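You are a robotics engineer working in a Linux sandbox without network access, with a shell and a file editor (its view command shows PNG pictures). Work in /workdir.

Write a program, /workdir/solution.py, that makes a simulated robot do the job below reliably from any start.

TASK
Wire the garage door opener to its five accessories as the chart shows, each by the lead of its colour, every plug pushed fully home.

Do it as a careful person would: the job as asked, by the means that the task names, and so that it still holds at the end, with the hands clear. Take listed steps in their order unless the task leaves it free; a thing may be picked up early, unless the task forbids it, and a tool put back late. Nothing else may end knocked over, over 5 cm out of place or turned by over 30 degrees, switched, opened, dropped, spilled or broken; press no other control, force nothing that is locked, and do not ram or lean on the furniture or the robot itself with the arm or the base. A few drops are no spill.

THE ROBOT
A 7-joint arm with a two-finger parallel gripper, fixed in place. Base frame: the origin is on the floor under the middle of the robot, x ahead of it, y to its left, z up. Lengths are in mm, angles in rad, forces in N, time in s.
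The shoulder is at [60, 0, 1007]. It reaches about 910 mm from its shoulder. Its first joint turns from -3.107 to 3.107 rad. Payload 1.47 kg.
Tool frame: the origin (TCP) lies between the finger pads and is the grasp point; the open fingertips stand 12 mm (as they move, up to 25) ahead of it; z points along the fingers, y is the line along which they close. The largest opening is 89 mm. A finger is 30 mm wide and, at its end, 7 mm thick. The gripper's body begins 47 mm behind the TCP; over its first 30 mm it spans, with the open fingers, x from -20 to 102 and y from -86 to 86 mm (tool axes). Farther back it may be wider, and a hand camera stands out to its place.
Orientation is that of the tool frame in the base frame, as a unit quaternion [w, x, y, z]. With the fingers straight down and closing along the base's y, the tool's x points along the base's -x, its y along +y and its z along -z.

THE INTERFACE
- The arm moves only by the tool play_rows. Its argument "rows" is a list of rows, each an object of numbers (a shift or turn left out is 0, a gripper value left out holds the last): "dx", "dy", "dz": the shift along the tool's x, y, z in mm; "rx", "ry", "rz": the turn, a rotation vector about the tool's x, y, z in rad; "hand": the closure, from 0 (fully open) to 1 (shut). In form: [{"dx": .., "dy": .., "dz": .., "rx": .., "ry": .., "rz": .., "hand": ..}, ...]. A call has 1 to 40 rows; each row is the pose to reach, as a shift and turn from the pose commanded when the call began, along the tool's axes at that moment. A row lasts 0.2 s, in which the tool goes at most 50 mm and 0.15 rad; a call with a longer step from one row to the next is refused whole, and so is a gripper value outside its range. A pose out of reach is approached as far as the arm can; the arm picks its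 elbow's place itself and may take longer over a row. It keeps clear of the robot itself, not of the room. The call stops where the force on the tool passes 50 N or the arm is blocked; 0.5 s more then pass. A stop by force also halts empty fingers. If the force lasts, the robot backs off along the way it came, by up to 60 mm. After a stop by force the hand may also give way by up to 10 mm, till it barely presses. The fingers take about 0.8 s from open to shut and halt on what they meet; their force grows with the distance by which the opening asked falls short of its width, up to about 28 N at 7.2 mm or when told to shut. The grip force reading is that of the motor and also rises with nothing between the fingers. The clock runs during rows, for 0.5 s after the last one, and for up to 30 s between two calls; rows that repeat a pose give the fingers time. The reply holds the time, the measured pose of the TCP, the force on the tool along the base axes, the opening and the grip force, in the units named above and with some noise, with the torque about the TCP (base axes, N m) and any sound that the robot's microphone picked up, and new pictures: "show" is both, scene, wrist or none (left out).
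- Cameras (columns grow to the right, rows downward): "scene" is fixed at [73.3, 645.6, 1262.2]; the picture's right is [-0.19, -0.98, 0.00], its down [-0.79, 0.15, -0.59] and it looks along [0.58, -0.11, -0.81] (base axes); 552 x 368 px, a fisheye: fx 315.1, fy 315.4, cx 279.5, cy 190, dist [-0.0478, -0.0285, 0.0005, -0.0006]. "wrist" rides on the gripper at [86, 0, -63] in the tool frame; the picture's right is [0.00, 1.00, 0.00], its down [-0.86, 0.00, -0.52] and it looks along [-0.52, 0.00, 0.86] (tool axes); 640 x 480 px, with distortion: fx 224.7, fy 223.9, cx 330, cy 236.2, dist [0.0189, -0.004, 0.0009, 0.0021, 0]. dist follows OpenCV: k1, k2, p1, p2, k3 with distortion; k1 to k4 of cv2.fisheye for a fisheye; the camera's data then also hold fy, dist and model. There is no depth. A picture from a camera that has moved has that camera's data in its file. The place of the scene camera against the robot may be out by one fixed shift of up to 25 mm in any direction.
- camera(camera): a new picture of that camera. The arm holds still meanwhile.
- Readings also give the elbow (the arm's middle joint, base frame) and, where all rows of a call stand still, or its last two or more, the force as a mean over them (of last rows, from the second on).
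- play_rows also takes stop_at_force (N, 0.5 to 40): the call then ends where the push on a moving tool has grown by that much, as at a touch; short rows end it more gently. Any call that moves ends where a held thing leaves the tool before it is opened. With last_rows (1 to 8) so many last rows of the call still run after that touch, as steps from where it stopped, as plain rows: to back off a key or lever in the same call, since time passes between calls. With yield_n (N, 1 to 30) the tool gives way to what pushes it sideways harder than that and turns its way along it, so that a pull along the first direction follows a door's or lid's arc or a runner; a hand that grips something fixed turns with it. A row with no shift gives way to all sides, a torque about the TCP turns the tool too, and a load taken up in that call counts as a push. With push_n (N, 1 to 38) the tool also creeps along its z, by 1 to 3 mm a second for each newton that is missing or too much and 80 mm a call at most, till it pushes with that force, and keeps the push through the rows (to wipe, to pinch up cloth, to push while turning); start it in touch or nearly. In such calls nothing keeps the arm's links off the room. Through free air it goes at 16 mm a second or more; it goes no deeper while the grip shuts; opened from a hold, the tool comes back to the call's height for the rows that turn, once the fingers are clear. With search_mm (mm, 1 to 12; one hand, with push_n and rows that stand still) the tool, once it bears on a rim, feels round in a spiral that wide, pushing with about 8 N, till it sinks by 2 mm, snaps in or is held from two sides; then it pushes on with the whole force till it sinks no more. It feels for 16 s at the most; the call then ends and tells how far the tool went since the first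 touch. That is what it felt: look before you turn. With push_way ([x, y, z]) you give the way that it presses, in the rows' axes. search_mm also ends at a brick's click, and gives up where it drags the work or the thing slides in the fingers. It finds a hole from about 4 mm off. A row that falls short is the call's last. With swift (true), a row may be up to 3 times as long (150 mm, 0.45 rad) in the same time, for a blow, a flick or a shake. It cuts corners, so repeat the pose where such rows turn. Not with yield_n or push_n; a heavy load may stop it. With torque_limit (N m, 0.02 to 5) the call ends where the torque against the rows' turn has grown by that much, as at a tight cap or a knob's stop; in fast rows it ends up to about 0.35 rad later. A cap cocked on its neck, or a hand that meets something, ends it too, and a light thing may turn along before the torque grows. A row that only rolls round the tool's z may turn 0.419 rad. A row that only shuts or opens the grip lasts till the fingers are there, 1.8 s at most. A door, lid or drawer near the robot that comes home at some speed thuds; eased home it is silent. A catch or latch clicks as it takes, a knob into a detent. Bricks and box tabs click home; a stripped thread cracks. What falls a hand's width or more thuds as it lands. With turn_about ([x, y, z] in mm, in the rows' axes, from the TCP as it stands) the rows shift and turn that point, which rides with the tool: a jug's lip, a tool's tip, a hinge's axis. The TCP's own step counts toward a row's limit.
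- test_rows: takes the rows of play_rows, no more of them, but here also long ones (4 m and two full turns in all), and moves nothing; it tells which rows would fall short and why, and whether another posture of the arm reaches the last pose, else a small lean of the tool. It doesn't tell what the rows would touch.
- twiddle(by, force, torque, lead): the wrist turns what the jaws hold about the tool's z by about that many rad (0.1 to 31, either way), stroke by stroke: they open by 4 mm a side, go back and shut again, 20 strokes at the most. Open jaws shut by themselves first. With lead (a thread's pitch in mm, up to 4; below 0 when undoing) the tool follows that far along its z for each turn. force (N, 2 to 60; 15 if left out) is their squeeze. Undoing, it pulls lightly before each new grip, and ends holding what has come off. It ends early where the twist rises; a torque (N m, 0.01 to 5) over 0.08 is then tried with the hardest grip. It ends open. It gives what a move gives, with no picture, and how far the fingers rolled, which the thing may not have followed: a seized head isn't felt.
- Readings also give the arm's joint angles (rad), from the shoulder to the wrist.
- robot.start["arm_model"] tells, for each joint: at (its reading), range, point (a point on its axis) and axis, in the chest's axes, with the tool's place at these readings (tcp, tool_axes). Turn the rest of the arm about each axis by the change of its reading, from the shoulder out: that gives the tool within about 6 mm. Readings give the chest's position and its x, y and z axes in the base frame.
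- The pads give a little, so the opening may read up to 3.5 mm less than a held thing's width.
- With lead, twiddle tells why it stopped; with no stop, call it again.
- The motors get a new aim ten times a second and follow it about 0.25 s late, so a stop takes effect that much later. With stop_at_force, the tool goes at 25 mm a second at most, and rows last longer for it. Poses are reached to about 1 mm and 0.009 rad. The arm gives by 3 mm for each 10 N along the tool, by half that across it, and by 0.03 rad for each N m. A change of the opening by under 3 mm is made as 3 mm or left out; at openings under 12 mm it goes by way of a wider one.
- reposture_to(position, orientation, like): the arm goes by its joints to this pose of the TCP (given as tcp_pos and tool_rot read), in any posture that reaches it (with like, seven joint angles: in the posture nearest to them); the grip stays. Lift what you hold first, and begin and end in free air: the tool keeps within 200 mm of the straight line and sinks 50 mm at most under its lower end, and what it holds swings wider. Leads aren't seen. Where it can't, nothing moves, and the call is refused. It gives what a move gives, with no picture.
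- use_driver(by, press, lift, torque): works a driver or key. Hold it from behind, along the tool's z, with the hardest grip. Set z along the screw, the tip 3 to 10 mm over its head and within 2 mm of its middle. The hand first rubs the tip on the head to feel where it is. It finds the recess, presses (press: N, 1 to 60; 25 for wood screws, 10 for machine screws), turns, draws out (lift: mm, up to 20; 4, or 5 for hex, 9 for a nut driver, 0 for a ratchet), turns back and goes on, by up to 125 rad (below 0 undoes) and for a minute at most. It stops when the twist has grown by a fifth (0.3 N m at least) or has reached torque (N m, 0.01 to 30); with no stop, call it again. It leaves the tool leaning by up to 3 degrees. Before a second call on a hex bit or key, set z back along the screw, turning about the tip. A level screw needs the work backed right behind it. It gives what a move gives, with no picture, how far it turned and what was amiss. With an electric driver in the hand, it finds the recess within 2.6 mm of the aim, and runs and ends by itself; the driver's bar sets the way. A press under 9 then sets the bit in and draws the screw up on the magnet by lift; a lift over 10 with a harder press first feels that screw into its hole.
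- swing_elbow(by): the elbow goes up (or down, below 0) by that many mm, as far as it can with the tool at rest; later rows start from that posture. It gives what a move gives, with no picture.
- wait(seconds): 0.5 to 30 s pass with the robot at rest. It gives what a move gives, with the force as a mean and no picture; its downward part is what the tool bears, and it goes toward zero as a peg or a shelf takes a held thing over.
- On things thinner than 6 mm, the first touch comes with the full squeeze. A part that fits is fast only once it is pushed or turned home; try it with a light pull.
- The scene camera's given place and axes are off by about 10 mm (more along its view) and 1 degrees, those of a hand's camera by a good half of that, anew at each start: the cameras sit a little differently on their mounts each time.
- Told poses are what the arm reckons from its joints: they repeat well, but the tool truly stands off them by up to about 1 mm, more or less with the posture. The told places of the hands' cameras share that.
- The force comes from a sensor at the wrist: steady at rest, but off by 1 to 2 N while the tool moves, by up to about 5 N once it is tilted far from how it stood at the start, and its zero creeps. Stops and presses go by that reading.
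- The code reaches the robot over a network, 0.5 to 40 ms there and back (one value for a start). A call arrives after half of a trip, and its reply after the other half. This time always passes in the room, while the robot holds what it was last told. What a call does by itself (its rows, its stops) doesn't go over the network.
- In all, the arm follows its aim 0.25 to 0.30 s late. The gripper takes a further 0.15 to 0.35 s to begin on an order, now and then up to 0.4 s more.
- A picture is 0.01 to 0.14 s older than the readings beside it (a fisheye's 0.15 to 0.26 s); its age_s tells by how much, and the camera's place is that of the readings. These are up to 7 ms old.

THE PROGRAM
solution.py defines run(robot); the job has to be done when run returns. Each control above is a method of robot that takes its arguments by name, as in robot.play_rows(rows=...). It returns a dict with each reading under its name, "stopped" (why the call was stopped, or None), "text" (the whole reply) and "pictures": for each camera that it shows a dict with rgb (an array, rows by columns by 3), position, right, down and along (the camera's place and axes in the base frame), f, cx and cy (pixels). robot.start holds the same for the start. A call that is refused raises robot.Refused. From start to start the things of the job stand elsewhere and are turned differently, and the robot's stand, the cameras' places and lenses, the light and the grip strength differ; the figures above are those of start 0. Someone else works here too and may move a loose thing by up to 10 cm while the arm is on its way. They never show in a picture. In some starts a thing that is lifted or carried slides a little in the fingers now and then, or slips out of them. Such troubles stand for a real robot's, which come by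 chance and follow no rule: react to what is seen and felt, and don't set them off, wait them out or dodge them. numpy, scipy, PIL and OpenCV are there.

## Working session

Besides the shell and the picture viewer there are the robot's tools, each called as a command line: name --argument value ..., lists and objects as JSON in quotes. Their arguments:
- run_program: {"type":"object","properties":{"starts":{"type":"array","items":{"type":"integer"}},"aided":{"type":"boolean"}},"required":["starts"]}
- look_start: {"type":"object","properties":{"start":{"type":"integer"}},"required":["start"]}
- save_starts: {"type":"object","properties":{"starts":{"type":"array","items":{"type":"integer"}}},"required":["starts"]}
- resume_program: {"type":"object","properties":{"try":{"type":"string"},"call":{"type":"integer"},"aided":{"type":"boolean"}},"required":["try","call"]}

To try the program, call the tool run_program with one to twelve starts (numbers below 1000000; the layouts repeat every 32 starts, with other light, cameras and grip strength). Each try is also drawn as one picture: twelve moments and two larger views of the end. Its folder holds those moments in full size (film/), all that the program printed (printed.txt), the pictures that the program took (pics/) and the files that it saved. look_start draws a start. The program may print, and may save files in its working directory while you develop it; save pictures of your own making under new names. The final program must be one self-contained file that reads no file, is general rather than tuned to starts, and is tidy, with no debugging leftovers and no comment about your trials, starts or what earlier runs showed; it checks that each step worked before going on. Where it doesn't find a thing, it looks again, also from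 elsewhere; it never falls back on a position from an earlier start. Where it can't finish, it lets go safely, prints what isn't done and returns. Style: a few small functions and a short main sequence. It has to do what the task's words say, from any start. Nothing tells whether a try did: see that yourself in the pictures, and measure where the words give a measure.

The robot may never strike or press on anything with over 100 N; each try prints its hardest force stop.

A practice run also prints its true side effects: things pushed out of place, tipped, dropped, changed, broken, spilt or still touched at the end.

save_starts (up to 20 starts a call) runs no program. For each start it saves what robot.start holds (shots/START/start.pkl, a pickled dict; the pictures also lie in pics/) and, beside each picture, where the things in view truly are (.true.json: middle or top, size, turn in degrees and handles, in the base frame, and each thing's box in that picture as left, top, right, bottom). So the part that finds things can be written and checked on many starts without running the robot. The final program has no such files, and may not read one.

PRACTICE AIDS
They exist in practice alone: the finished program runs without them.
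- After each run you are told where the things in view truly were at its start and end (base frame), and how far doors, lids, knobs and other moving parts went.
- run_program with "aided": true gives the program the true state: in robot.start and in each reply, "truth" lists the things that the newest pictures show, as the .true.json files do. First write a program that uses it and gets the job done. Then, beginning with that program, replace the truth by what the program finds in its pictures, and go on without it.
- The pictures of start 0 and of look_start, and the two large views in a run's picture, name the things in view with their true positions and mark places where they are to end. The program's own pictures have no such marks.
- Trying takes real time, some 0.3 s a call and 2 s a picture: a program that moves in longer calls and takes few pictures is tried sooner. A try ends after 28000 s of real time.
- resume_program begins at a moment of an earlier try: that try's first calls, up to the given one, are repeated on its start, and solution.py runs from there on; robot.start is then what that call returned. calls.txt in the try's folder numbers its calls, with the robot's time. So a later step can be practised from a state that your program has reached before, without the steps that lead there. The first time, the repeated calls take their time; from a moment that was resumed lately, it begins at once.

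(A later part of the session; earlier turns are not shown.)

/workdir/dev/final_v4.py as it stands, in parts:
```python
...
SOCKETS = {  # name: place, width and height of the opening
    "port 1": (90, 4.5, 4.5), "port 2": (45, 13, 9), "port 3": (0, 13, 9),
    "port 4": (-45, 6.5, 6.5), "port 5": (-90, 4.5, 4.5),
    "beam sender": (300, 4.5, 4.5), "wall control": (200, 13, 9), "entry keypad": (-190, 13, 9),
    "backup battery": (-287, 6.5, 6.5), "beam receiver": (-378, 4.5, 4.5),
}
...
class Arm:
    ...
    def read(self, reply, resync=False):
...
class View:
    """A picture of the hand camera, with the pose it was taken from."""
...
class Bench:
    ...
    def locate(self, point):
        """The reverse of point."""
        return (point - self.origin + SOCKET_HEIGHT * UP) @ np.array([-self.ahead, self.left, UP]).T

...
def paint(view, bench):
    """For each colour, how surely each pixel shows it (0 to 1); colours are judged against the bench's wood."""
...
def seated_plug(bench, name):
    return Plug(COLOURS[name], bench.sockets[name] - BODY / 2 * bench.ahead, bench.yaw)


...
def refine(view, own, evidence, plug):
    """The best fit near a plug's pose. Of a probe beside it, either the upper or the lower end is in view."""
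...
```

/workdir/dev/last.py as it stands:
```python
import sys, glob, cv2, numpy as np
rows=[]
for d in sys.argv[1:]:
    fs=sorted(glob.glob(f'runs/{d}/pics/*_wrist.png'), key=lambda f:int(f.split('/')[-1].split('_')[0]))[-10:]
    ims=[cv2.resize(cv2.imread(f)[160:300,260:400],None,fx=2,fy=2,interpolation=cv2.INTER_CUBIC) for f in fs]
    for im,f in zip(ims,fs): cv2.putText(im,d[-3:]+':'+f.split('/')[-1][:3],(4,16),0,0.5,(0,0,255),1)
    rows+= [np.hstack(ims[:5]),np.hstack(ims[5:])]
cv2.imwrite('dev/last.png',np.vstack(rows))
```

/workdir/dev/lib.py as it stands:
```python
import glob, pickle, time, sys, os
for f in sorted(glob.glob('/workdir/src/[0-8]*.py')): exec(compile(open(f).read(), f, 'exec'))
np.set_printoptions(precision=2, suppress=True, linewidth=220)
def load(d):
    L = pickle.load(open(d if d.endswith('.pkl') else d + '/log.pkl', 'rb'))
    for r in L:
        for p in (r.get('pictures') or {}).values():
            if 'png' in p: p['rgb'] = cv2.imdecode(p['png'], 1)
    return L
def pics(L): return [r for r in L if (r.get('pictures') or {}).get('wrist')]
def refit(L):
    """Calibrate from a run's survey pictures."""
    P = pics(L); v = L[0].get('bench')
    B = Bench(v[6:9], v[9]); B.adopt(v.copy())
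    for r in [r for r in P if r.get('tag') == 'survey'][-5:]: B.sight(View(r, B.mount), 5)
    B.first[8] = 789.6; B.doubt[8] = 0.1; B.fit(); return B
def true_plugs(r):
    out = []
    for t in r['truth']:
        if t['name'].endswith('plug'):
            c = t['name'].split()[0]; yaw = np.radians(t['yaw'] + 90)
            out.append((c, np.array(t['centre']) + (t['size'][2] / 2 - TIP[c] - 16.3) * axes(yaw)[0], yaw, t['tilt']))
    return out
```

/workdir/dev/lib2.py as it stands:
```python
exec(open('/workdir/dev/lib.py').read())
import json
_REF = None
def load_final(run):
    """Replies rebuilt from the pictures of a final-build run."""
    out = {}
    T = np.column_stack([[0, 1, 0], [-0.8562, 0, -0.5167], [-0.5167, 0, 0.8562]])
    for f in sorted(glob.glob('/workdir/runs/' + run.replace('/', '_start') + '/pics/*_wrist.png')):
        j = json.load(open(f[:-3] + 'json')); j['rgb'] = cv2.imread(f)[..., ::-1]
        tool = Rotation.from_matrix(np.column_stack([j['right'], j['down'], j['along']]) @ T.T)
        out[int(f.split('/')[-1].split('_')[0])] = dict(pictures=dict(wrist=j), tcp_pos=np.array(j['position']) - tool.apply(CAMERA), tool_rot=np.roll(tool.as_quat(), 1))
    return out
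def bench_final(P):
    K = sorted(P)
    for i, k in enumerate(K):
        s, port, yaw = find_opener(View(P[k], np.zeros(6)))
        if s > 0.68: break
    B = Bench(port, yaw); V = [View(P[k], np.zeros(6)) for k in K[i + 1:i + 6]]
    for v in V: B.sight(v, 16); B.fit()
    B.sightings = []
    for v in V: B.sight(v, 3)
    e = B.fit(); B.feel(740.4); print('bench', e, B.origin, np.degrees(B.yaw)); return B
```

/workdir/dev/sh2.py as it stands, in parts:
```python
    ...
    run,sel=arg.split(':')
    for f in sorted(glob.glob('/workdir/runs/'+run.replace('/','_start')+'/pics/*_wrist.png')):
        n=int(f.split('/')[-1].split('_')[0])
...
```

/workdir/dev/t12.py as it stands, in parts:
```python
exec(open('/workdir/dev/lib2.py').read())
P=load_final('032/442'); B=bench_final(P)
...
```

run_program --starts '[460,461,464,465,467,471,475,476,479,481,482,483]'

```text
start 460: the program ran to its end; ended at 1011 s after 520 calls; force stops 0; side effects: none; picture: runs/034_start460/film.png
truly, at the start (base frame, mm): yellow lead middle [93.0, 511.0, 744.0]; yellow plug middle [172.0, 585.0, 747.0], turned -33.0 degrees; yellow plug middle [129.0, 612.0, 747.0], turned -32.0 degrees; blue lead middle [320.0, 275.0, 743.0]; blue plug middle [356.0, 376.0, 747.0], turned -33.0 degrees; blue plug middle [400.0, 348.0, 747.0], turned -34.0 degrees; white lead middle [135.0, 429.0, 743.0]; white plug middle [236.0, 482.0, 747.0], turned -50.0 degrees; white plug middle [194.0, 505.0, 748.0], turned -57.0 degrees; red lead middle [329.0, 204.0, 744.0]; red plug middle [399.0, 283.0, 748.0], turned -57.0 degrees; red plug middle [430.0, 238.0, 747.0], turned -57.0 degrees; green lead middle [435.0, 114.0, 743.0]; green plug middle [500.0, 200.0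, 747.0], turned -51.0 degrees; green plug middle [533.0, 160.0, 747.0], turned -51.0 degrees
truly, at the end (base frame, mm): yellow lead middle [163.0, 511.0, 765.0]; yellow plug middle [305.0, 504.0, 790.0], turned -45.0 degrees; yellow plug middle [157.0, 652.0, 790.0], turned -45.0 degrees; blue lead middle [357.0, 325.0, 762.0]; blue plug middle [337.0, 471.0, 790.0], turned -44.0 degrees; white lead middle [230.0, 444.0, 763.0]; white plug middle [368.0, 440.0, 790.0], turned -45.0 degrees; white plug middle [227.0, 581.0, 790.0], turned -45.0 degrees; wiring chart middle [401.0, 807.0, 873.0], turned -27.0 degrees
All ten plugs are home.

start 461: the program ran to its end; ended at 930 s after 506 calls; force stops 0; side effects: none; picture: runs/034_start461/film.png
truly, at the start (base frame, mm): yellow lead middle [393.0, 465.0, 743.0]; yellow plug middle [501.0, 454.0, 747.0], turned -84.0 degrees; yellow plug middle [494.0, 506.0, 747.0], turned -82.0 degrees; blue lead middle [395.0, 244.0, 743.0]; blue plug middle [496.0, 278.0, 747.0], turned -84.0 degrees; blue plug middle [501.0, 227.0, 747.0], turned -85.0 degrees; white lead middle [389.0, 420.0, 745.0]; white plug middle [468.0, 349.0, 747.0], turned -116.0 degrees; white plug middle [495.0, 393.0, 748.0], turned -118.0 degrees; red lead middle [422.0, 127.0, 743.0]; red plug middle [526.0, 110.0, 747.0], turned -113.0 degrees; red plug middle [505.0, 63.0, 747.0], turned -114.0 degrees; green lead middle [374.0, -184.0, 743.0]; green plug middle [442.0, -101.0, 747.0], turned -53.0 degrees; green plug middle [473.0, -143.0, 747.0], turned -54.0 degrees
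truly, at the end (base frame, mm): yellow lead middle [477.0, 395.0, 765.0]; yellow plug middle [572.0, 290.0, 790.0], turned -90.0 degrees; yellow plug middle [572.0, 500.0, 790.0], turned -89.0 degrees; blue lead middle [482.0, 127.0, 762.0]; blue plug middle [571.0, 245.0, 790.0], turned -89.0 degrees; blue plug middle [571.0, 10.0, 790.0], turned -90.0 degrees; white lead middle [476.0, 301.0, 762.0]; white plug middle [571.0, 200.0, 790.0], turned -90.0 degrees; white plug middle [571.0, 400.0, 790.0], turned -89.0 degrees; red lead middle [484.0, 34.0, 761.0]; red plug middle [570.0, 155.0, 790.0], turned -90.0 degrees; red plug middle [570.0, -87.0, 790.0], turned -90.0 degrees; green lead middle [494.0, -34.0, 771.0]; green plug middle [572.0, 110.0, 790.0], turned -90.0 degrees; green plug middle [572.0, -178.0, 790.0], turned -91.0 degrees; wiring chart middle [942.0, 543.0, 873.0], turned -76.0 degrees
All ten plugs are home.

start 464: the program ran to its end; ended at 1293 s after 638 calls; force stops 0; side effects: none; picture: runs/034_start464/film.png
truly, at the start (base frame, mm): yellow lead middle [72.0, 519.0, 743.0]; yellow plug middle [140.0, 603.0, 748.0], turned -26.0 degrees; yellow plug middle [93.0, 625.0, 747.0], turned -25.0 degrees; blue lead middle [181.0, 334.0, 744.0]; blue plug middle [261.0, 409.0, 747.0], turned -60.0 degrees; blue plug middle [282.0, 362.0, 747.0], turned -61.0 degrees; white lead middle [144.0, 459.0, 744.0]; white plug middle [249.0, 489.0, 747.0], turned -59.0 degrees; white plug middle [219.0, 531.0, 747.0], turned -62.0 degrees; red lead middle [237.0, 250.0, 743.0]; red plug middle [323.0, 310.0, 747.0], turned -70.0 degrees; red plug middle [342.0, 261.0, 747.0], turned -70.0 degrees; green lead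 middle [328.0, 140.0, 743.0]; green plug middle [392.0, 228.0, 747.0], turned -50.0 degrees; green plug middle [425.0, 188.0, 747.0], turned -50.0 degrees
truly, at the end (base frame, mm): yellow lead middle [128.0, 547.0, 765.0]; yellow plug middle [270.0, 539.0, 790.0], turned -45.0 degrees; yellow plug middle [122.0, 687.0, 790.0], turned -45.0 degrees; blue lead middle [322.0, 360.0, 762.0]; blue plug middle [302.0, 506.0, 790.0], turned -44.0 degrees; blue plug middle [468.0, 340.0, 790.0], turned -45.0 degrees; white lead middle [195.0, 479.0, 762.0]; white plug middle [333.0, 475.0, 790.0], turned -45.0 degrees; white plug middle [192.0, 616.0, 790.0], turned -44.0 degrees; red lead middle [389.0, 296.0, 761.0]; red plug middle [364.0, 442.0, 790.0], turned -45.0 degrees; red plug middle [535.0, 271.0, 790.0], turned -46.0 degrees; green lead middle [444.0, 254.0, 772.0]; green plug middle [397.0, 411.0, 790.0], turned -45.0 degrees; green plug middle [601.0, 208.0, 790.0], turned -45.0 degrees; wiring chart middle [408.0, 921.0, 873.0], turned -46.0 degrees
All ten plugs are home.

start 465: the program ran to its end; ended at 988 s after 502 calls; force stops 0; side effects: none; picture: runs/034_start465/film.png
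truly, at the start (base frame, mm): yellow lead middle [422.0, 538.0, 743.0]; yellow plug middle [526.0, 511.0, 747.0], turned -90.0 degrees; yellow plug middle [527.0, 563.0, 747.0], turned -90.0 degrees; blue lead middle [430.0, 287.0, 743.0]; blue plug middle [540.0, 280.0, 747.0], turned -115.0 degrees; blue plug middle [519.0, 233.0, 747.0], turned -115.0 degrees; white lead middle [374.0, 368.0, 742.0]; white plug middle [448.0, 291.0, 747.0], turned -122.0 degrees; white plug middle [476.0, 335.0, 747.0], turned -122.0 degrees; red lead middle [481.0, 130.0, 743.0]; red plug middle [579.0, 169.0, 747.0], turned -82.0 degrees; red plug middle [585.0, 118.0, 747.0], turned -83.0 degrees; green lead middle [426.0, -72.0, 743.0]; green plug middle [529.0, -103.0, 747.0], turned -121.0 degrees; green plug middle [503.0, -148.0, 747.0], turned -121.0 degrees
truly, at the end (base frame, mm): yellow lead middle [527.0, 396.0, 765.0]; yellow plug middle [622.0, 290.0, 790.0], turned -90.0 degrees; yellow plug middle [622.0, 500.0, 790.0], turned -90.0 degrees; blue lead middle [532.0, 124.0, 762.0]; blue plug middle [621.0, 245.0, 790.0], turned -90.0 degrees; white lead middle [526.0, 302.0, 762.0]; white plug middle [621.0, 200.0, 790.0], turned -91.0 degrees; white plug middle [622.0, 400.0, 790.0], turned -90.0 degrees; red plug middle [620.0, 155.0, 790.0], turned -90.0 degrees; green plug middle [622.0, -178.0, 790.0], turned -91.0 degrees; wiring chart middle [908.0, 445.0, 873.0], turned -69.0 degrees
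All ten plugs are home.

start 467: the program ran to its end; ended at 918 s after 485 calls; force stops 0; side effects: none; picture: runs/034_start467/film.png
truly, at the start (base frame, mm): yellow lead middle [48.0, 539.0, 743.0]; yellow plug middle [128.0, 612.0, 747.0], turned -31.0 degrees; yellow plug middle [84.0, 640.0, 747.0], turned -33.0 degrees; blue lead middle [298.0, 360.0, 743.0]; blue plug middle [351.0, 453.0, 747.0], turned -44.0 degrees; blue plug middle [389.0, 417.0, 747.0], turned -44.0 degrees; white lead middle [126.0, 491.0, 744.0]; white plug middle [233.0, 514.0, 747.0], turned -61.0 degrees; white plug middle [206.0, 560.0, 747.0], turned -65.0 degrees; red lead middle [271.0, 274.0, 744.0]; red plug middle [330.0, 362.0, 747.0], turned -48.0 degrees; red plug middle [365.0, 323.0, 747.0], turned -49.0 degrees; green lead middle [494.0, 188.0, 743.0]; green plug middle [580.0, 253.0, 747.0], turned -67.0 degrees; green plug middle [600.0, 205.0, 747.0], turned -67.0 degrees
truly, at the end (base frame, mm): yellow lead middle [163.0, 582.0, 765.0]; yellow plug middle [305.0, 574.0, 790.0], turned -45.0 degrees; yellow plug middle [157.0, 723.0, 790.0], turned -45.0 degrees; blue lead middle [357.0, 396.0, 762.0]; blue plug middle [337.0, 542.0, 790.0], turned -44.0 degrees; blue plug middle [503.0, 376.0, 790.0], turned -45.0 degrees; white lead middle [230.0, 514.0, 763.0]; white plug middle [368.0, 510.0, 790.0], turned -45.0 degrees; white plug middle [227.0, 652.0, 790.0], turned -45.0 degrees; red lead middle [423.0, 332.0, 761.0]; red plug middle [399.0, 477.0, 790.0], turned -45.0 degrees; red plug middle [570.0, 306.0, 790.0], turned -46.0 degrees; green lead middle [479.0, 290.0, 772.0]; green plug middle [433.0, 447.0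, 790.0], turned -45.0 degrees; green plug middle [636.0, 244.0, 790.0], turned -45.0 degrees; wiring chart middle [305.0, 1065.0, 873.0], turned -41.0 degrees
All ten plugs are home.

start 471: the program ran to its end; ended at 913 s after 487 calls; force stops 0; side effects: none; picture: runs/034_start471/film.png
truly, at the start (base frame, mm): yellow lead middle [97.0, 497.0, 744.0]; yellow plug middle [180.0, 572.0, 747.0], turned -25.0 degrees; yellow plug middle [133.0, 595.0, 747.0], turned -25.0 degrees; blue lead middle [225.0, 319.0, 743.0]; blue plug middle [307.0, 388.0, 747.0], turned -64.0 degrees; blue plug middle [330.0, 341.0, 747.0], turned -64.0 degrees; white lead middle [81.0, 392.0, 743.0]; white plug middle [184.0, 423.0, 747.0], turned -59.0 degrees; white plug middle [157.0, 467.0, 747.0], turned -59.0 degrees; red lead middle [347.0, 171.0, 743.0]; red plug middle [350.0, 277.0, 747.0], turned -16.0 degrees; red plug middle [400.0, 262.0, 747.0], turned -16.0 degrees; green lead middle [410.0, 46.0, 742.0]; green plug middle [430.0, 152.0, 747.0], turned -25.0 degrees; green plug middle [477.0, 130.0, 747.0], turned -25.0 degrees
truly, at the end (base frame, mm): yellow lead middle [160.0, 515.0, 765.0]; yellow plug middle [305.0, 503.0, 790.0], turned -45.0 degrees; yellow plug middle [157.0, 652.0, 790.0], turned -45.0 degrees; blue lead middle [357.0, 325.0, 762.0]; blue plug middle [337.0, 471.0, 790.0], turned -44.0 degrees; blue plug middle [503.0, 305.0, 790.0], turned -46.0 degrees; white lead middle [230.0, 443.0, 763.0]; white plug middle [369.0, 440.0, 790.0], turned -45.0 degrees; white plug middle [227.0, 581.0, 790.0], turned -44.0 degrees; red lead middle [424.0, 261.0, 761.0]; red plug middle [399.0, 406.0, 790.0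], turned -45.0 degrees; red plug middle [570.0, 235.0, 790.0], turned -46.0 degrees; green lead middle [479.0, 219.0, 771.0]; green plug middle [433.0, 376.0, 790.0], turned -45.0 degrees; green plug middle [636.0, 173.0, 790.0], turned -46.0 degrees
All ten plugs are home.

start 475: the program ran to its end; ended at 994 s after 509 calls; force stops 0; side effects: none; picture: runs/034_start475/film.png
truly, at the start (base frame, mm): yellow lead middle [333.0, 360.0, 743.0]; yellow plug middle [440.0, 369.0, 747.0], turned -71.0 degrees; yellow plug middle [423.0, 418.0, 747.0], turned -71.0 degrees; blue lead middle [392.0, 251.0, 743.0]; blue plug middle [497.0, 229.0, 747.0], turned -116.0 degrees; blue plug middle [474.0, 182.0, 747.0], turned -116.0 degrees; white lead middle [407.0, 313.0, 746.0]; white plug middle [511.0, 275.0, 747.0], turned -101.0 degrees; white plug middle [520.0, 326.0, 747.0], turned -101.0 degrees; red lead middle [432.0, 44.0, 743.0]; red plug middle [534.0, 18.0, 747.0], turned -118.0 degrees; red plug middle [509.0, -28.0, 747.0], turned -118.0 degrees; green lead middle [290.0, -87.0, 741.0]; green plug middle [396.0, -102.0, 747.0], turned -112.0 degrees; green plug middle [377.0, -150.0, 747.0], turned -112.0 degrees
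truly, at the end (base frame, mm): yellow lead middle [476.0, 346.0, 766.0]; yellow plug middle [572.0, 240.0, 789.0], turned -90.0 degrees; yellow plug middle [572.0, 450.0, 790.0], turned -90.0 degrees; blue lead middle [482.0, 78.0, 763.0]; blue plug middle [571.0, 195.0, 790.0], turned -90.0 degrees; blue plug middle [571.0, -40.0, 790.0], turned -90.0 degrees; white lead middle [473.0, 251.0, 764.0]; white plug middle [571.0, 150.0, 790.0], turned -90.0 degrees; white plug middle [571.0, 350.0, 790.0], turned -89.0 degrees; red lead middle [484.0, -16.0, 761.0]; red plug middle [570.0, 105.0, 790.0], turned -89.0 degrees; red plug middle [570.0, -137.0, 790.0], turned -91.0 degrees; green lead middle [493.0, -84.0, 771.0]; green plug middle [572.0, 60.0, 790.0], turned -90.0 degrees; green plug middle [572.0, -228.0, 790.0], turned -91.0 degrees; wiring chart middle [855.0, 490.0, 873.0], turned -81.0 degrees
All ten plugs are home.

start 476: the program ran to its end; ended at 1036 s after 536 calls; force stops 0; side effects: none; picture: runs/034_start476/film.png
truly, at the start (base frame, mm): yellow lead middle [404.0, 464.0, 744.0]; yellow plug middle [511.0, 478.0, 747.0], turned -68.0 degrees; yellow plug middle [492.0, 527.0, 747.0], turned -69.0 degrees; blue lead middle [353.0, 147.0, 743.0]; blue plug middle [459.0, 165.0, 747.0], turned -94.0 degrees; blue plug middle [455.0, 114.0, 747.0], turned -94.0 degrees; white lead middle [363.0, 425.0, 743.0]; white plug middle [453.0, 366.0, 747.0], turned -109.0 degrees; white plug middle [470.0, 416.0, 748.0], turned -109.0 degrees; red lead middle [378.0, 22.0, 743.0]; red plug middle [483.0, 33.0, 747.0], turned -99.0 degrees; red plug middle [475.0, -19.0, 747.0], turned -99.0 degrees; green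 lead middle [416.0, -101.0, 743.0]; green plug middle [524.0, -105.0, 747.0], turned -106.0 degrees; green plug middle [509.0, -155.0, 747.0], turned -106.0 degrees
truly, at the end (base frame, mm): yellow lead middle [477.0, 396.0, 765.0]; yellow plug middle [572.0, 290.0, 790.0], turned -90.0 degrees; yellow plug middle [572.0, 500.0, 790.0], turned -90.0 degrees; blue lead middle [482.0, 128.0, 762.0]; blue plug middle [571.0, 245.0, 790.0], turned -89.0 degrees; blue plug middle [571.0, 10.0, 790.0], turned -90.0 degrees; white lead middle [476.0, 301.0, 763.0]; white plug middle [571.0, 200.0, 790.0], turned -90.0 degrees; white plug middle [571.0, 400.0, 790.0], turned -89.0 degrees; red lead middle [484.0, 34.0, 760.0]; red plug middle [569.0, 155.0, 789.0], turned -90.0 degrees; red plug middle [570.0, -87.0, 790.0], turned -90.0 degrees; green lead middle [494.0, -34.0, 772.0]; green plug middle [572.0, 110.0, 790.0], turned -90.0 degrees; green plug middle [572.0, -178.0, 790.0], turned -90.0 degrees; wiring chart middle [946.0, 610.0, 873.0], turned -90.0 degrees
All ten plugs are home.

start 479: the program ran to its end; ended at 1078 s after 563 calls; force stops 0; side effects: none; picture: runs/034_start479/film.png
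truly, at the start (base frame, mm): yellow lead middle [32.0, 500.0, 744.0]; yellow plug middle [73.0, 600.0, 747.0], turned -9.0 degrees; yellow plug middle [22.0, 608.0, 747.0], turned -9.0 degrees; blue lead middle [207.0, 371.0, 743.0]; blue plug middle [279.0, 449.0, 747.0], turned -54.0 degrees; blue plug middle [310.0, 407.0, 747.0], turned -55.0 degrees; white lead middle [108.0, 481.0, 743.0]; white plug middle [199.0, 539.0, 747.0], turned -44.0 degrees; white plug middle [161.0, 574.0, 747.0], turned -43.0 degrees; red lead middle [281.0, 297.0, 744.0]; red plug middle [378.0, 339.0, 747.0], turned -80.0 degrees; red plug middle [387.0, 288.0, 747.0], turned -80.0 degrees; green lead middle [452.0, 137.0, 743.0]; green plug middle [531.0, 211.0, 747.0], turned -61.0 degrees; green plug middle [556.0, 165.0, 747.0], turned -61.0 degrees
truly, at the end (base frame, mm): yellow lead middle [128.0, 546.0, 765.0]; yellow plug middle [270.0, 539.0, 790.0], turned -45.0 degrees; yellow plug middle [121.0, 687.0, 790.0], turned -44.0 degrees; blue lead middle [322.0, 360.0, 762.0]; blue plug middle [301.0, 507.0, 790.0], turned -44.0 degrees; blue plug middle [468.0, 341.0, 790.0], turned -45.0 degrees; white lead middle [195.0, 479.0, 763.0]; white plug middle [333.0, 475.0, 790.0], turned -45.0 degrees; white plug middle [192.0, 616.0, 790.0], turned -44.0 degrees; red lead middle [389.0, 296.0, 761.0]; red plug middle [364.0, 442.0, 790.0], turned -44.0 degrees; red plug middle [535.0, 271.0, 790.0], turned -45.0 degrees; green lead middle [443.0, 255.0, 771.0]; green plug middle [397.0, 412.0, 790.0], turned -45.0 degrees; green plug middle [601.0, 208.0, 790.0], turned -46.0 degrees; wiring chart middle [273.0, 923.0, 873.0], turned -53.0 degrees
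All ten plugs are home.

start 481: the program ran to its end; ended at 1464 s after 731 calls; force stops 0; side effects: none; picture: runs/034_start481/film.png
truly, at the start (base frame, mm): yellow lead middle [-1.0, 563.0, 743.0]; yellow plug middle [97.0, 605.0, 747.0], turned -53.0 degrees; yellow plug middle [66.0, 647.0, 747.0], turned -53.0 degrees; blue lead middle [226.0, 324.0, 743.0]; blue plug middle [296.0, 406.0, 748.0], turned -54.0 degrees; blue plug middle [326.0, 363.0, 747.0], turned -55.0 degrees; white lead middle [200.0, 360.0, 744.0]; white plug middle [258.0, 452.0, 747.0], turned -17.0 degrees; white plug middle [208.0, 467.0, 747.0], turned -17.0 degrees; red lead middle [386.0, 185.0, 744.0]; red plug middle [395.0, 290.0, 747.0], turned -18.0 degrees; red plug middle [445.0, 274.0, 747.0], turned -18.0 degrees; green lead middle [434.0, 146.0, 744.0]; green plug middle [498.0, 234.0, 748.0], turned -48.0 degrees; green plug middle [529.0, 193.0, 747.0], turned -50.0 degrees
truly, at the end (base frame, mm): yellow lead middle [128.0, 547.0, 765.0]; yellow plug middle [270.0, 539.0, 790.0], turned -45.0 degrees; yellow plug middle [121.0, 687.0, 790.0], turned -45.0 degrees; blue lead middle [322.0, 361.0, 761.0]; blue plug middle [301.0, 507.0, 790.0], turned -44.0 degrees; blue plug middle [467.0, 341.0, 790.0], turned -45.0 degrees; white lead middle [195.0, 479.0, 763.0]; white plug middle [333.0, 475.0, 790.0], turned -45.0 degrees; white plug middle [192.0, 616.0, 790.0], turned -44.0 degrees; red lead middle [398.0, 295.0, 761.0]; red plug middle [364.0, 442.0, 790.0], turned -45.0 degrees; red plug middle [534.0, 270.0, 790.0], turned -45.0 degrees; green lead middle [443.0, 255.0, 770.0]; green plug middle [397.0, 412.0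, 790.0], turned -45.0 degrees; green plug middle [601.0, 208.0, 790.0], turned -46.0 degrees; wiring chart middle [340.0, 992.0, 873.0], turned -39.0 degrees
All ten plugs are home.

start 482: the program ran to its end; ended at 987 s after 500 calls; force stops 0; side effects: none; picture: runs/034_start482/film.png
truly, at the start (base frame, mm): yellow lead middle [-63.0, 597.0, 743.0]; yellow plug middle [37.0, 647.0, 747.0], turned -54.0 degrees; yellow plug middle [0.0, 681.0, 747.0], turned -47.0 degrees; blue lead middle [259.0, 398.0, 743.0]; blue plug middle [253.0, 506.0, 747.0], turned -11.0 degrees; blue plug middle [304.0, 496.0, 747.0], turned -10.0 degrees; white lead middle [56.0, 528.0, 743.0]; white plug middle [152.0, 570.0, 747.0], turned -54.0 degrees; white plug middle [125.0, 612.0, 747.0], turned -48.0 degrees; red lead middle [313.0, 368.0, 745.0]; red plug middle [385.0, 444.0, 748.0], turned -56.0 degrees; red plug middle [415.0, 401.0, 747.0], turned -57.0 degrees; green lead middle [486.0, 150.0, 743.0]; green plug middle [503.0, 256.0, 747.0], turned -23.0 degrees; green plug middle [551.0, 236.0, 747.0], turned -23.0 degrees
truly, at the end (base frame, mm): yellow lead middle [127.0, 618.0, 765.0]; yellow plug middle [270.0, 609.0, 789.0], turned -45.0 degrees; yellow plug middle [121.0, 758.0, 790.0], turned -45.0 degrees; blue lead middle [321.0, 431.0, 762.0]; blue plug middle [301.0, 577.0, 790.0], turned -44.0 degrees; blue plug middle [468.0, 411.0, 790.0], turned -45.0 degrees; white lead middle [192.0, 552.0, 762.0]; white plug middle [333.0, 546.0, 790.0], turned -46.0 degrees; white plug middle [192.0, 687.0, 790.0], turned -44.0 degrees; red lead middle [389.0, 367.0, 761.0]; red plug middle [364.0, 512.0, 790.0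], turned -45.0 degrees; red plug middle [535.0, 342.0, 790.0], turned -46.0 degrees; green lead middle [443.0, 325.0, 772.0]; green plug middle [397.0, 482.0, 790.0], turned -45.0 degrees; green plug middle [601.0, 279.0, 790.0], turned -46.0 degrees; wiring chart middle [418.0, 985.0, 873.0], turned -30.0 degrees
All ten plugs are home.

start 483: the program ran to its end; ended at 902 s after 481 calls; force stops 0; side effects: none; picture: runs/034_start483/film.png
truly, at the start (base frame, mm): yellow lead middle [483.0, 534.0, 743.0]; yellow plug middle [556.0, 455.0, 747.0], turned -123.0 degrees; yellow plug middle [584.0, 498.0, 747.0], turned -123.0 degrees; blue lead middle [480.0, 158.0, 745.0]; blue plug middle [562.0, 228.0, 747.0], turned -62.0 degrees; blue plug middle [585.0, 181.0, 747.0], turned -63.0 degrees; white lead middle [457.0, 289.0, 743.0]; white plug middle [563.0, 302.0, 747.0], turned -69.0 degrees; white plug middle [545.0, 350.0, 747.0], turned -69.0 degrees; red lead middle [471.0, 90.0, 743.0]; red plug middle [569.0, 51.0, 747.0], turned -126.0 degrees; red plug middle [538.0, 9.0, 747.0], turned -126.0 degrees; green lead middle [453.0, -150.0, 743.0]; green plug middle [558.0, -130.0, 747.0], turned -93.0 degrees; green plug middle [556.0, -182.0, 747.0], turned -93.0 degrees
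truly, at the end (base frame, mm): yellow lead middle [527.0, 396.0, 765.0]; yellow plug middle [622.0, 290.0, 790.0], turned -90.0 degrees; yellow plug middle [622.0, 500.0, 790.0], turned -90.0 degrees; blue lead middle [532.0, 128.0, 762.0]; blue plug middle [621.0, 245.0, 790.0], turned -89.0 degrees; blue plug middle [621.0, 10.0, 790.0], turned -90.0 degrees; white lead middle [527.0, 301.0, 763.0]; white plug middle [621.0, 200.0, 790.0], turned -90.0 degrees; white plug middle [622.0, 400.0, 790.0], turned -90.0 degrees; red lead middle [534.0, 35.0, 760.0]; red plug middle [619.0, 155.0, 789.0], turned -90.0 degrees; red plug middle [620.0, -87.0, 790.0], turned -91.0 degrees; green lead middle [543.0, -34.0, 771.0]; green plug middle [622.0, 110.0, 790.0], turned -90.0 degrees; green plug middle [622.0, -178.0, 790.0], turned -91.0 degrees; wiring chart middle [952.0, 530.0, 873.0], turned -76.0 degrees
All ten plugs are home.
```

```bash
cd /workdir && md5sum solution.py && python3 dev/last.py 034_start460 034_start465 034_start481 && cp dev/last.png view/l1.png; cat dev/sh2.py; ls runs/034_start481/pics/*_wrist.png | sed 's#.*/##; s#_wrist.png##' | tr '\n' ' '
```

```text
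d0a29e9d920481704ba3c9eb6ec52a6b  solution.py
import sys, glob, cv2, numpy as np, os
sc=float(sys.argv[1]); cols=int(sys.argv[2]); ims=[]
for arg in sys.argv[3:]:
    run,sel=arg.split(':')
    for f in sorted(glob.glob('/workdir/runs/'+run.replace('/','_start')+'/pics/*_wrist.png')):
        n=int(f.split('/')[-1].split('_')[0])
        if not any(int(s.split('-')[0])<=n<=int(s.split('-')[-1]) for s in sel.split(',')): continue
        im=cv2.imread(f)[::-1,::-1]
        if os.environ.get('CROP'): x0,y0,x1,y1=map(int,os.environ['CROP'].split(',')); im=im[y0:y1,x0:x1]
        im=cv2.resize(im,None,fx=sc,fy=sc,interpolation=cv2.INTER_AREA if sc<1 else cv2.INTER_CUBIC)
        im=np.ascontiguousarray((255*(im/255.)**0.8).astype(np.uint8))
        cv2.putText(im,f"{run[4:]}:{n}",(3,14),0,0.5,(255,0,255),1); ims.append(im)
while len(ims)%cols: ims.append(ims[0]*0)
cv2.imwrite('/workdir/view/a.png',np.vstack([np.hstack(ims[i:i+cols]) for i in range(0,len(ims),cols)]))
000 002 008 010 016 018 022 025 027 030 035 055 060 077 082 098 102 120 123 127 132 147 151 166 171 185 190 206 209 213 217 222 226 235 258 262 278 281 285 294 317 321 325 335 357 359 373 377 381 391 411 415 428 433 437 441 445 460 464 468 472 484 488 492 510 514 518 523 540 544 554 579 583 587 597 640 642 651 673 676 678 687 706 708 718 739 743 751 771 773 775 777 779 781 783 785 790 792 
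```

View /workdir/view/l1.png

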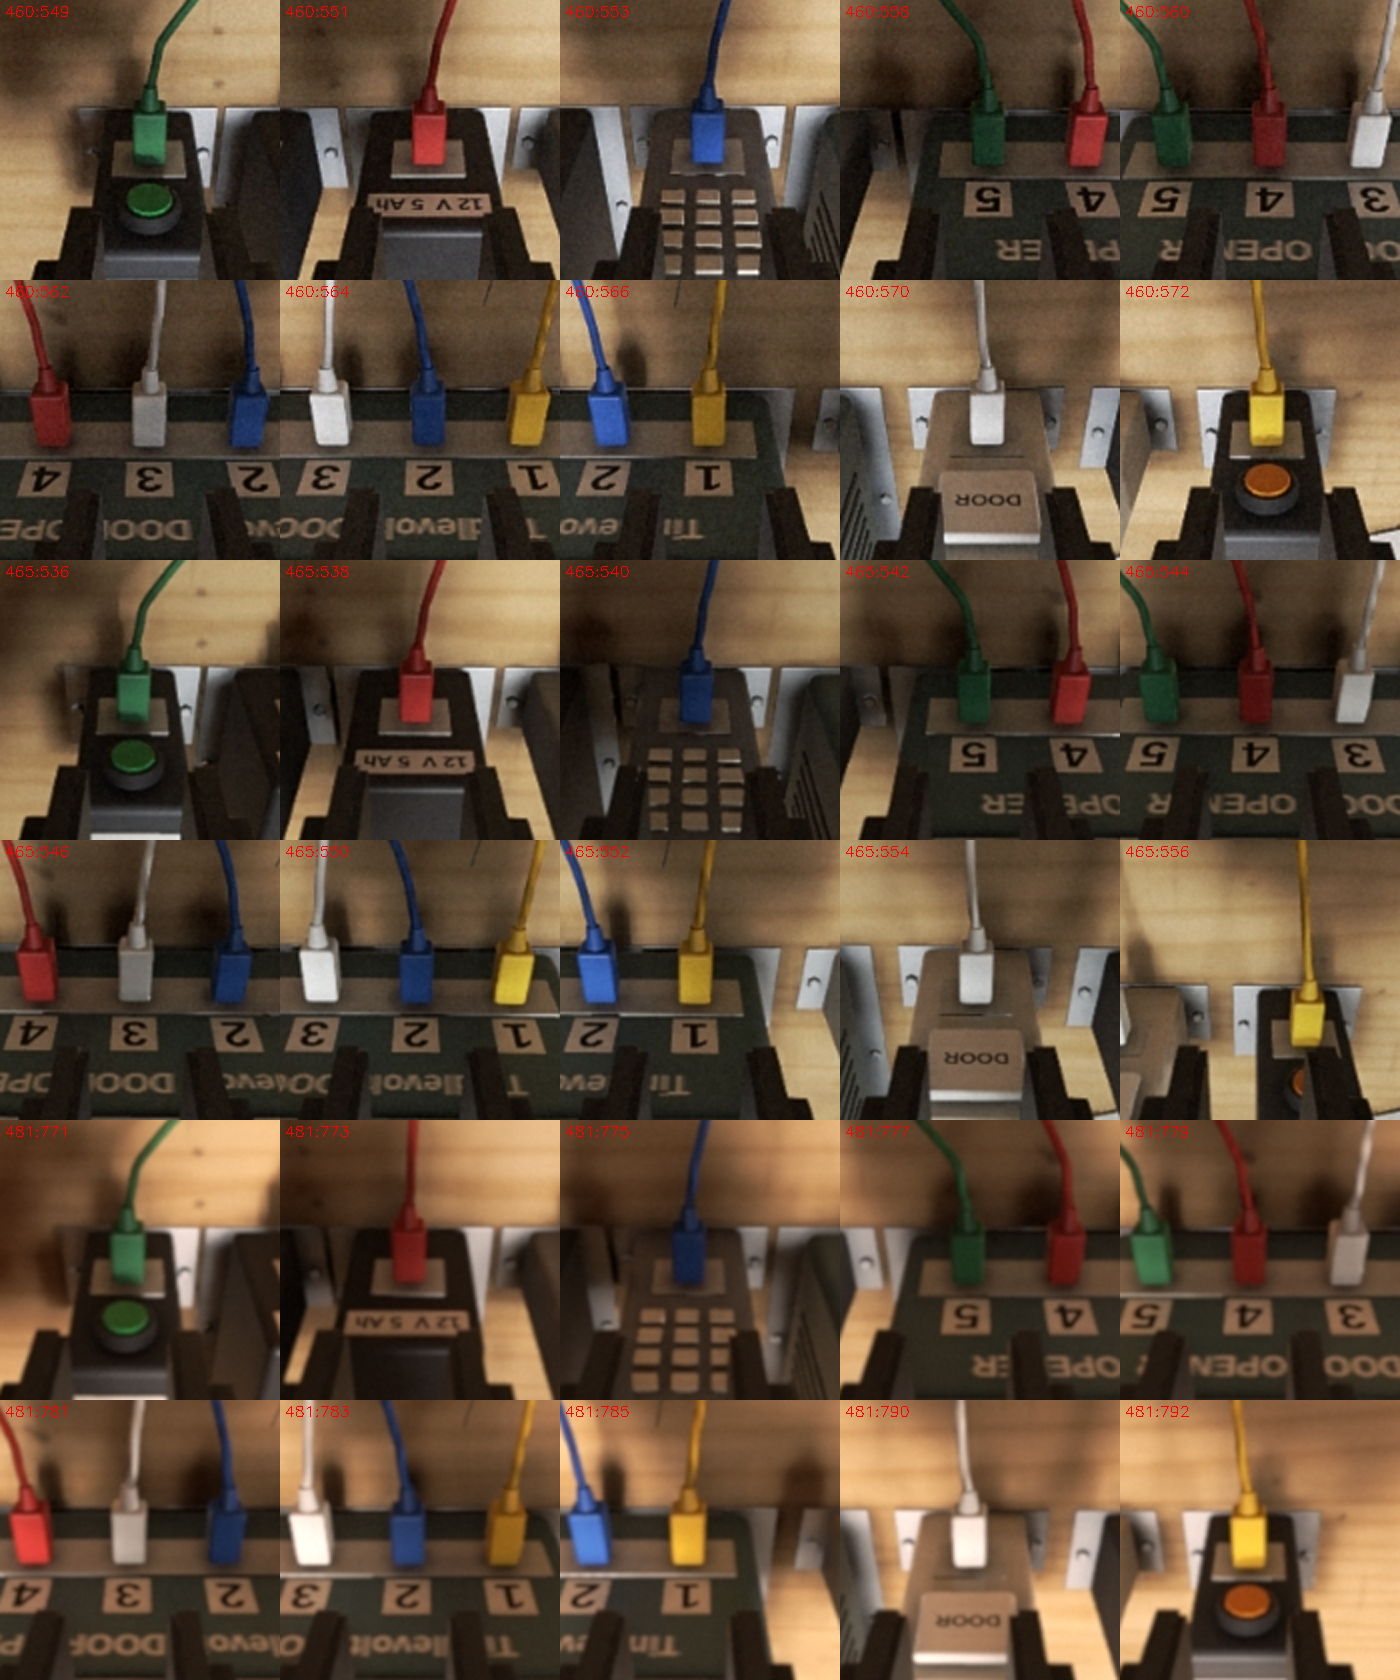

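```bash
cd /workdir && tail -2 runs/034_start481/calls.txt && cmp solution.py dev/final_v4.py && cat > solution.py <<'E'
def run(robot):
    for reply in (robot.start, robot.camera(camera="scene")):
        for t in reply.get("truth", []):
            if t["name"].endswith("plug"):
                print(t["name"], t["centre"], t.get("yaw"), t.get("tilt"), {k: v for k, v in t.items() if k not in ("name", "centre", "yaw", "tilt", "size", "box")})
E
```

```text
730 1463.0 s play_rows
731 1463.8 s play_rows
```

resume_program --try "034_start481" --call 731 --aided true

```text
start 481: the program ran to its end; ended at 1464 s after 1 calls; force stops 0; side effects: none; picture: runs/035_start481/film.png
truly, at the start (base frame, mm): yellow lead middle [-1.0, 563.0, 743.0]; yellow plug middle [97.0, 605.0, 747.0], turned -53.0 degrees; yellow plug middle [66.0, 647.0, 747.0], turned -53.0 degrees; blue lead middle [226.0, 324.0, 743.0]; blue plug middle [296.0, 406.0, 748.0], turned -54.0 degrees; blue plug middle [326.0, 363.0, 747.0], turned -55.0 degrees; white lead middle [200.0, 360.0, 744.0]; white plug middle [258.0, 452.0, 747.0], turned -17.0 degrees; white plug middle [208.0, 467.0, 747.0], turned -17.0 degrees; red lead middle [386.0, 185.0, 744.0]; red plug middle [395.0, 290.0, 747.0], turned -18.0 degrees; red plug middle [445.0, 274.0, 747.0], turned -18.0 degrees; green lead middle [434.0, 146.0, 744.0]; green plug middle [498.0, 234.0, 748.0], turned -48.0 degrees; green plug middle [529.0, 193.0, 747.0], turned -50.0 degrees
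truly, at the end (base frame, mm): yellow lead middle [128.0, 547.0, 765.0]; yellow plug middle [270.0, 539.0, 790.0], turned -45.0 degrees; yellow plug middle [121.0, 687.0, 790.0], turned -45.0 degrees; blue lead middle [322.0, 361.0, 761.0]; blue plug middle [301.0, 507.0, 790.0], turned -44.0 degrees; blue plug middle [467.0, 341.0, 790.0], turned -45.0 degrees; white lead middle [195.0, 479.0, 763.0]; white plug middle [333.0, 475.0, 790.0], turned -45.0 degrees; white plug middle [192.0, 616.0, 790.0], turned -44.0 degrees; red lead middle [398.0, 295.0, 761.0]; red plug middle [364.0, 442.0, 790.0], turned -45.0 degrees; red plug middle [534.0, 270.0, 790.0], turned -45.0 degrees; green lead middle [443.0, 255.0, 770.0]; green plug middle [397.0, 412.0, 790.0], turned -45.0 degrees; green plug middle [601.0, 208.0, 790.0], turned -46.0 degrees; wiring chart middle [340.0, 992.0, 873.0], turned -39.0 degrees
yellow plug [270.0, 539.0, 790.0] -45.0 90 {'foot_top_z': [782.0, 798.0]}
yellow plug [121.0, 687.0, 790.0] -45.0 90 {'foot_top_z': [782.0, 798.0]}
blue plug [301.0, 507.0, 790.0] -44.0 90 {'foot_top_z': [782.0, 798.0]}
blue plug [467.0, 341.0, 790.0] -45.0 90 {'foot_top_z': [782.0, 798.0]}
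white plug [333.0, 475.0, 790.0] -45.0 90 {'foot_top_z': [782.0, 798.0]}
white plug [192.0, 616.0, 790.0] -44.0 90 {'foot_top_z': [782.0, 798.0]}
red plug [364.0, 442.0, 790.0] -45.0 90 {'foot_top_z': [782.0, 798.0]}
red plug [534.0, 270.0, 790.0] -45.0 90 {'foot_top_z': [782.0, 798.0]}
green plug [397.0, 412.0, 790.0] -45.0 90 {'foot_top_z': [782.0, 798.0]}
green plug [601.0, 208.0, 790.0] -46.0 90 {'foot_top_z': [782.0, 798.0]}
yellow plug [270.0, 539.0, 790.0] -45.0 90 {'foot_top_z': [782.0, 798.0]}
yellow plug [121.0, 687.0, 790.0] -45.0 90 {'foot_top_z': [782.0, 798.0]}
blue plug [301.0, 507.0, 790.0] -44.0 90 {'foot_top_z': [782.0, 798.0]}
blue plug [467.0, 341.0, 790.0] -45.0 90 {'foot_top_z': [782.0, 798.0]}
white plug [333.0, 475.0, 790.0] -45.0 90 {'foot_top_z': [782.0, 798.0]}
white plug [192.0, 616.0, 790.0] -44.0 90 {'foot_top_z': [782.0, 798.0]}
red plug [364.0, 442.0, 790.0] -45.0 90 {'foot_top_z': [782.0, 798.0]}
red plug [534.0, 270.0, 790.0] -45.0 90 {'foot_top_z': [782.0, 798.0]}
green plug [397.0, 412.0, 790.0] -45.0 90 {'foot_top_z': [782.0, 798.0]}
green plug [601.0, 208.0, 790.0] -46.0 90 {'foot_top_z': [782.0, 798.0]}
```

```bash
cd /workdir && cp dev/final_v4.py solution.py && md5sum solution.py
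```

```text
d0a29e9d920481704ba3c9eb6ec52a6b  solution.py
```

```bash
cd /workdir && cmp solution.py dev/final_v4.py && cat > dev/gaps.py <<'E'
exec(open('/workdir/dev/lib2.py').read())
from multiprocessing import Pool
import io, contextlib
NAMES=sorted(SOCKETS,key=SOCKETS.get)
def job(d):
    P=load_final(os.path.basename(d).replace('_start','/'))
    with contextlib.redirect_stdout(io.StringIO()): B=bench_final(P)
    out=[]
    for name,k in zip(NAMES,sorted(P)[-10:]):
        home=seated_plug(B,name); view=View(P[k],B.mount); sh=paint(view,B)
        p=refine(view,sh[home.colour],sh[home.colour]-sh['wood'],home)
        out.append((B.locate(p.centre)-B.locate(home.centre))[0])
    return out
D=sorted(glob.glob('/workdir/runs/03[34]_*'))
with Pool(2) as p: G=np.array(p.map(job,D,1))
R=G-np.median(G,0); R-=np.median(R,1)[:,None]
print(NAMES); print('median',np.median(G,0)); print('sd',R.std(0)); print('max',R.max(0))
for d,r in zip(D,R):
    if r.max()>0.8 or d.endswith('481'): print(d[-3:],r)
E
OMP_NUM_THREADS=1 timeout 570 python3 dev/gaps.py
```

```text
['beam receiver', 'backup battery', 'entry keypad', 'port 5', 'port 4', 'port 3', 'port 2', 'port 1', 'wall control', 'beam sender']
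median [-1.16 -1.7  -1.27 -0.44 -0.67 -0.17 -0.26 -1.26  0.39 -1.4 ]
sd [0.51 0.53 0.65 0.7  0.55 1.49 0.6  0.53 0.97 1.2 ]
max [0.92 0.73 1.63 1.58 0.83 5.13 1.11 0.94 2.11 4.74]
452 [ 0.92  0.73  0.15 -0.12 -0.64 -0.43  0.15 -0.07 -0.41  0.07]
453 [-0.75 -1.73 -0.2   0.05 -0.26  2.88  0.11 -0.05  1.23  1.07]
454 [ 0.25 -0.51 -0.19  0.41 -0.11 -0.55  0.03  0.48 -0.03  4.74]
455 [-0.21 -0.04  0.44 -0.03  0.03  1.34  0.33 -1.29 -0.17  0.16]
457 [-0.29 -0.31 -1.12  0.24  0.12 -0.2   0.49  0.28  1.04 -0.12]
459 [-1.23  0.26 -0.22 -0.23  0.1   0.81  0.65 -0.7   0.95 -0.1 ]
463 [-0.29 -0.21  1.63  0.8   0.44 -0.01 -0.67 -0.02  0.01  0.2 ]
480 [ 0.44 -0.14 -0.27  0.14 -0.14  0.73  0.22 -0.46  1.18 -0.36]
506 [ 0.32  0.68  0.81 -0.26 -0.38 -1.04 -1.15  0.26 -0.67  1.72]
460 [ 0.43 -0.69 -0.11  0.55 -1.14 -0.62  0.4  -0.5   0.11  1.56]
461 [-0.27 -0.28  0.16  0.79 -0.53  5.13  1.11  0.94 -2.7  -0.16]
464 [ 0.11  0.24  0.5  -0.35 -0.17 -0.68 -0.37  0.36  0.83 -0.11]
467 [ 0.46 -0.34  1.1   1.15  0.34 -0.69 -0.74 -0.39  2.11 -1.22]
475 [-0.13 -0.04 -0.38  1.58  0.04  2.67  1.07  0.24 -0.97 -0.39]
481 [ 0.37  0.59  0.55  0.67 -0.2   0.2  -0.63 -0.49 -0.95 -1.08]
482 [ 0.43  0.03 -1.05 -2.11 -1.84 -0.03  0.05  0.89 -0.26  1.38]
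483 [-1.21 -0.68  0.81 -0.64  0.83  1.15 -0.81 -0.09  0.79  0.09]
```

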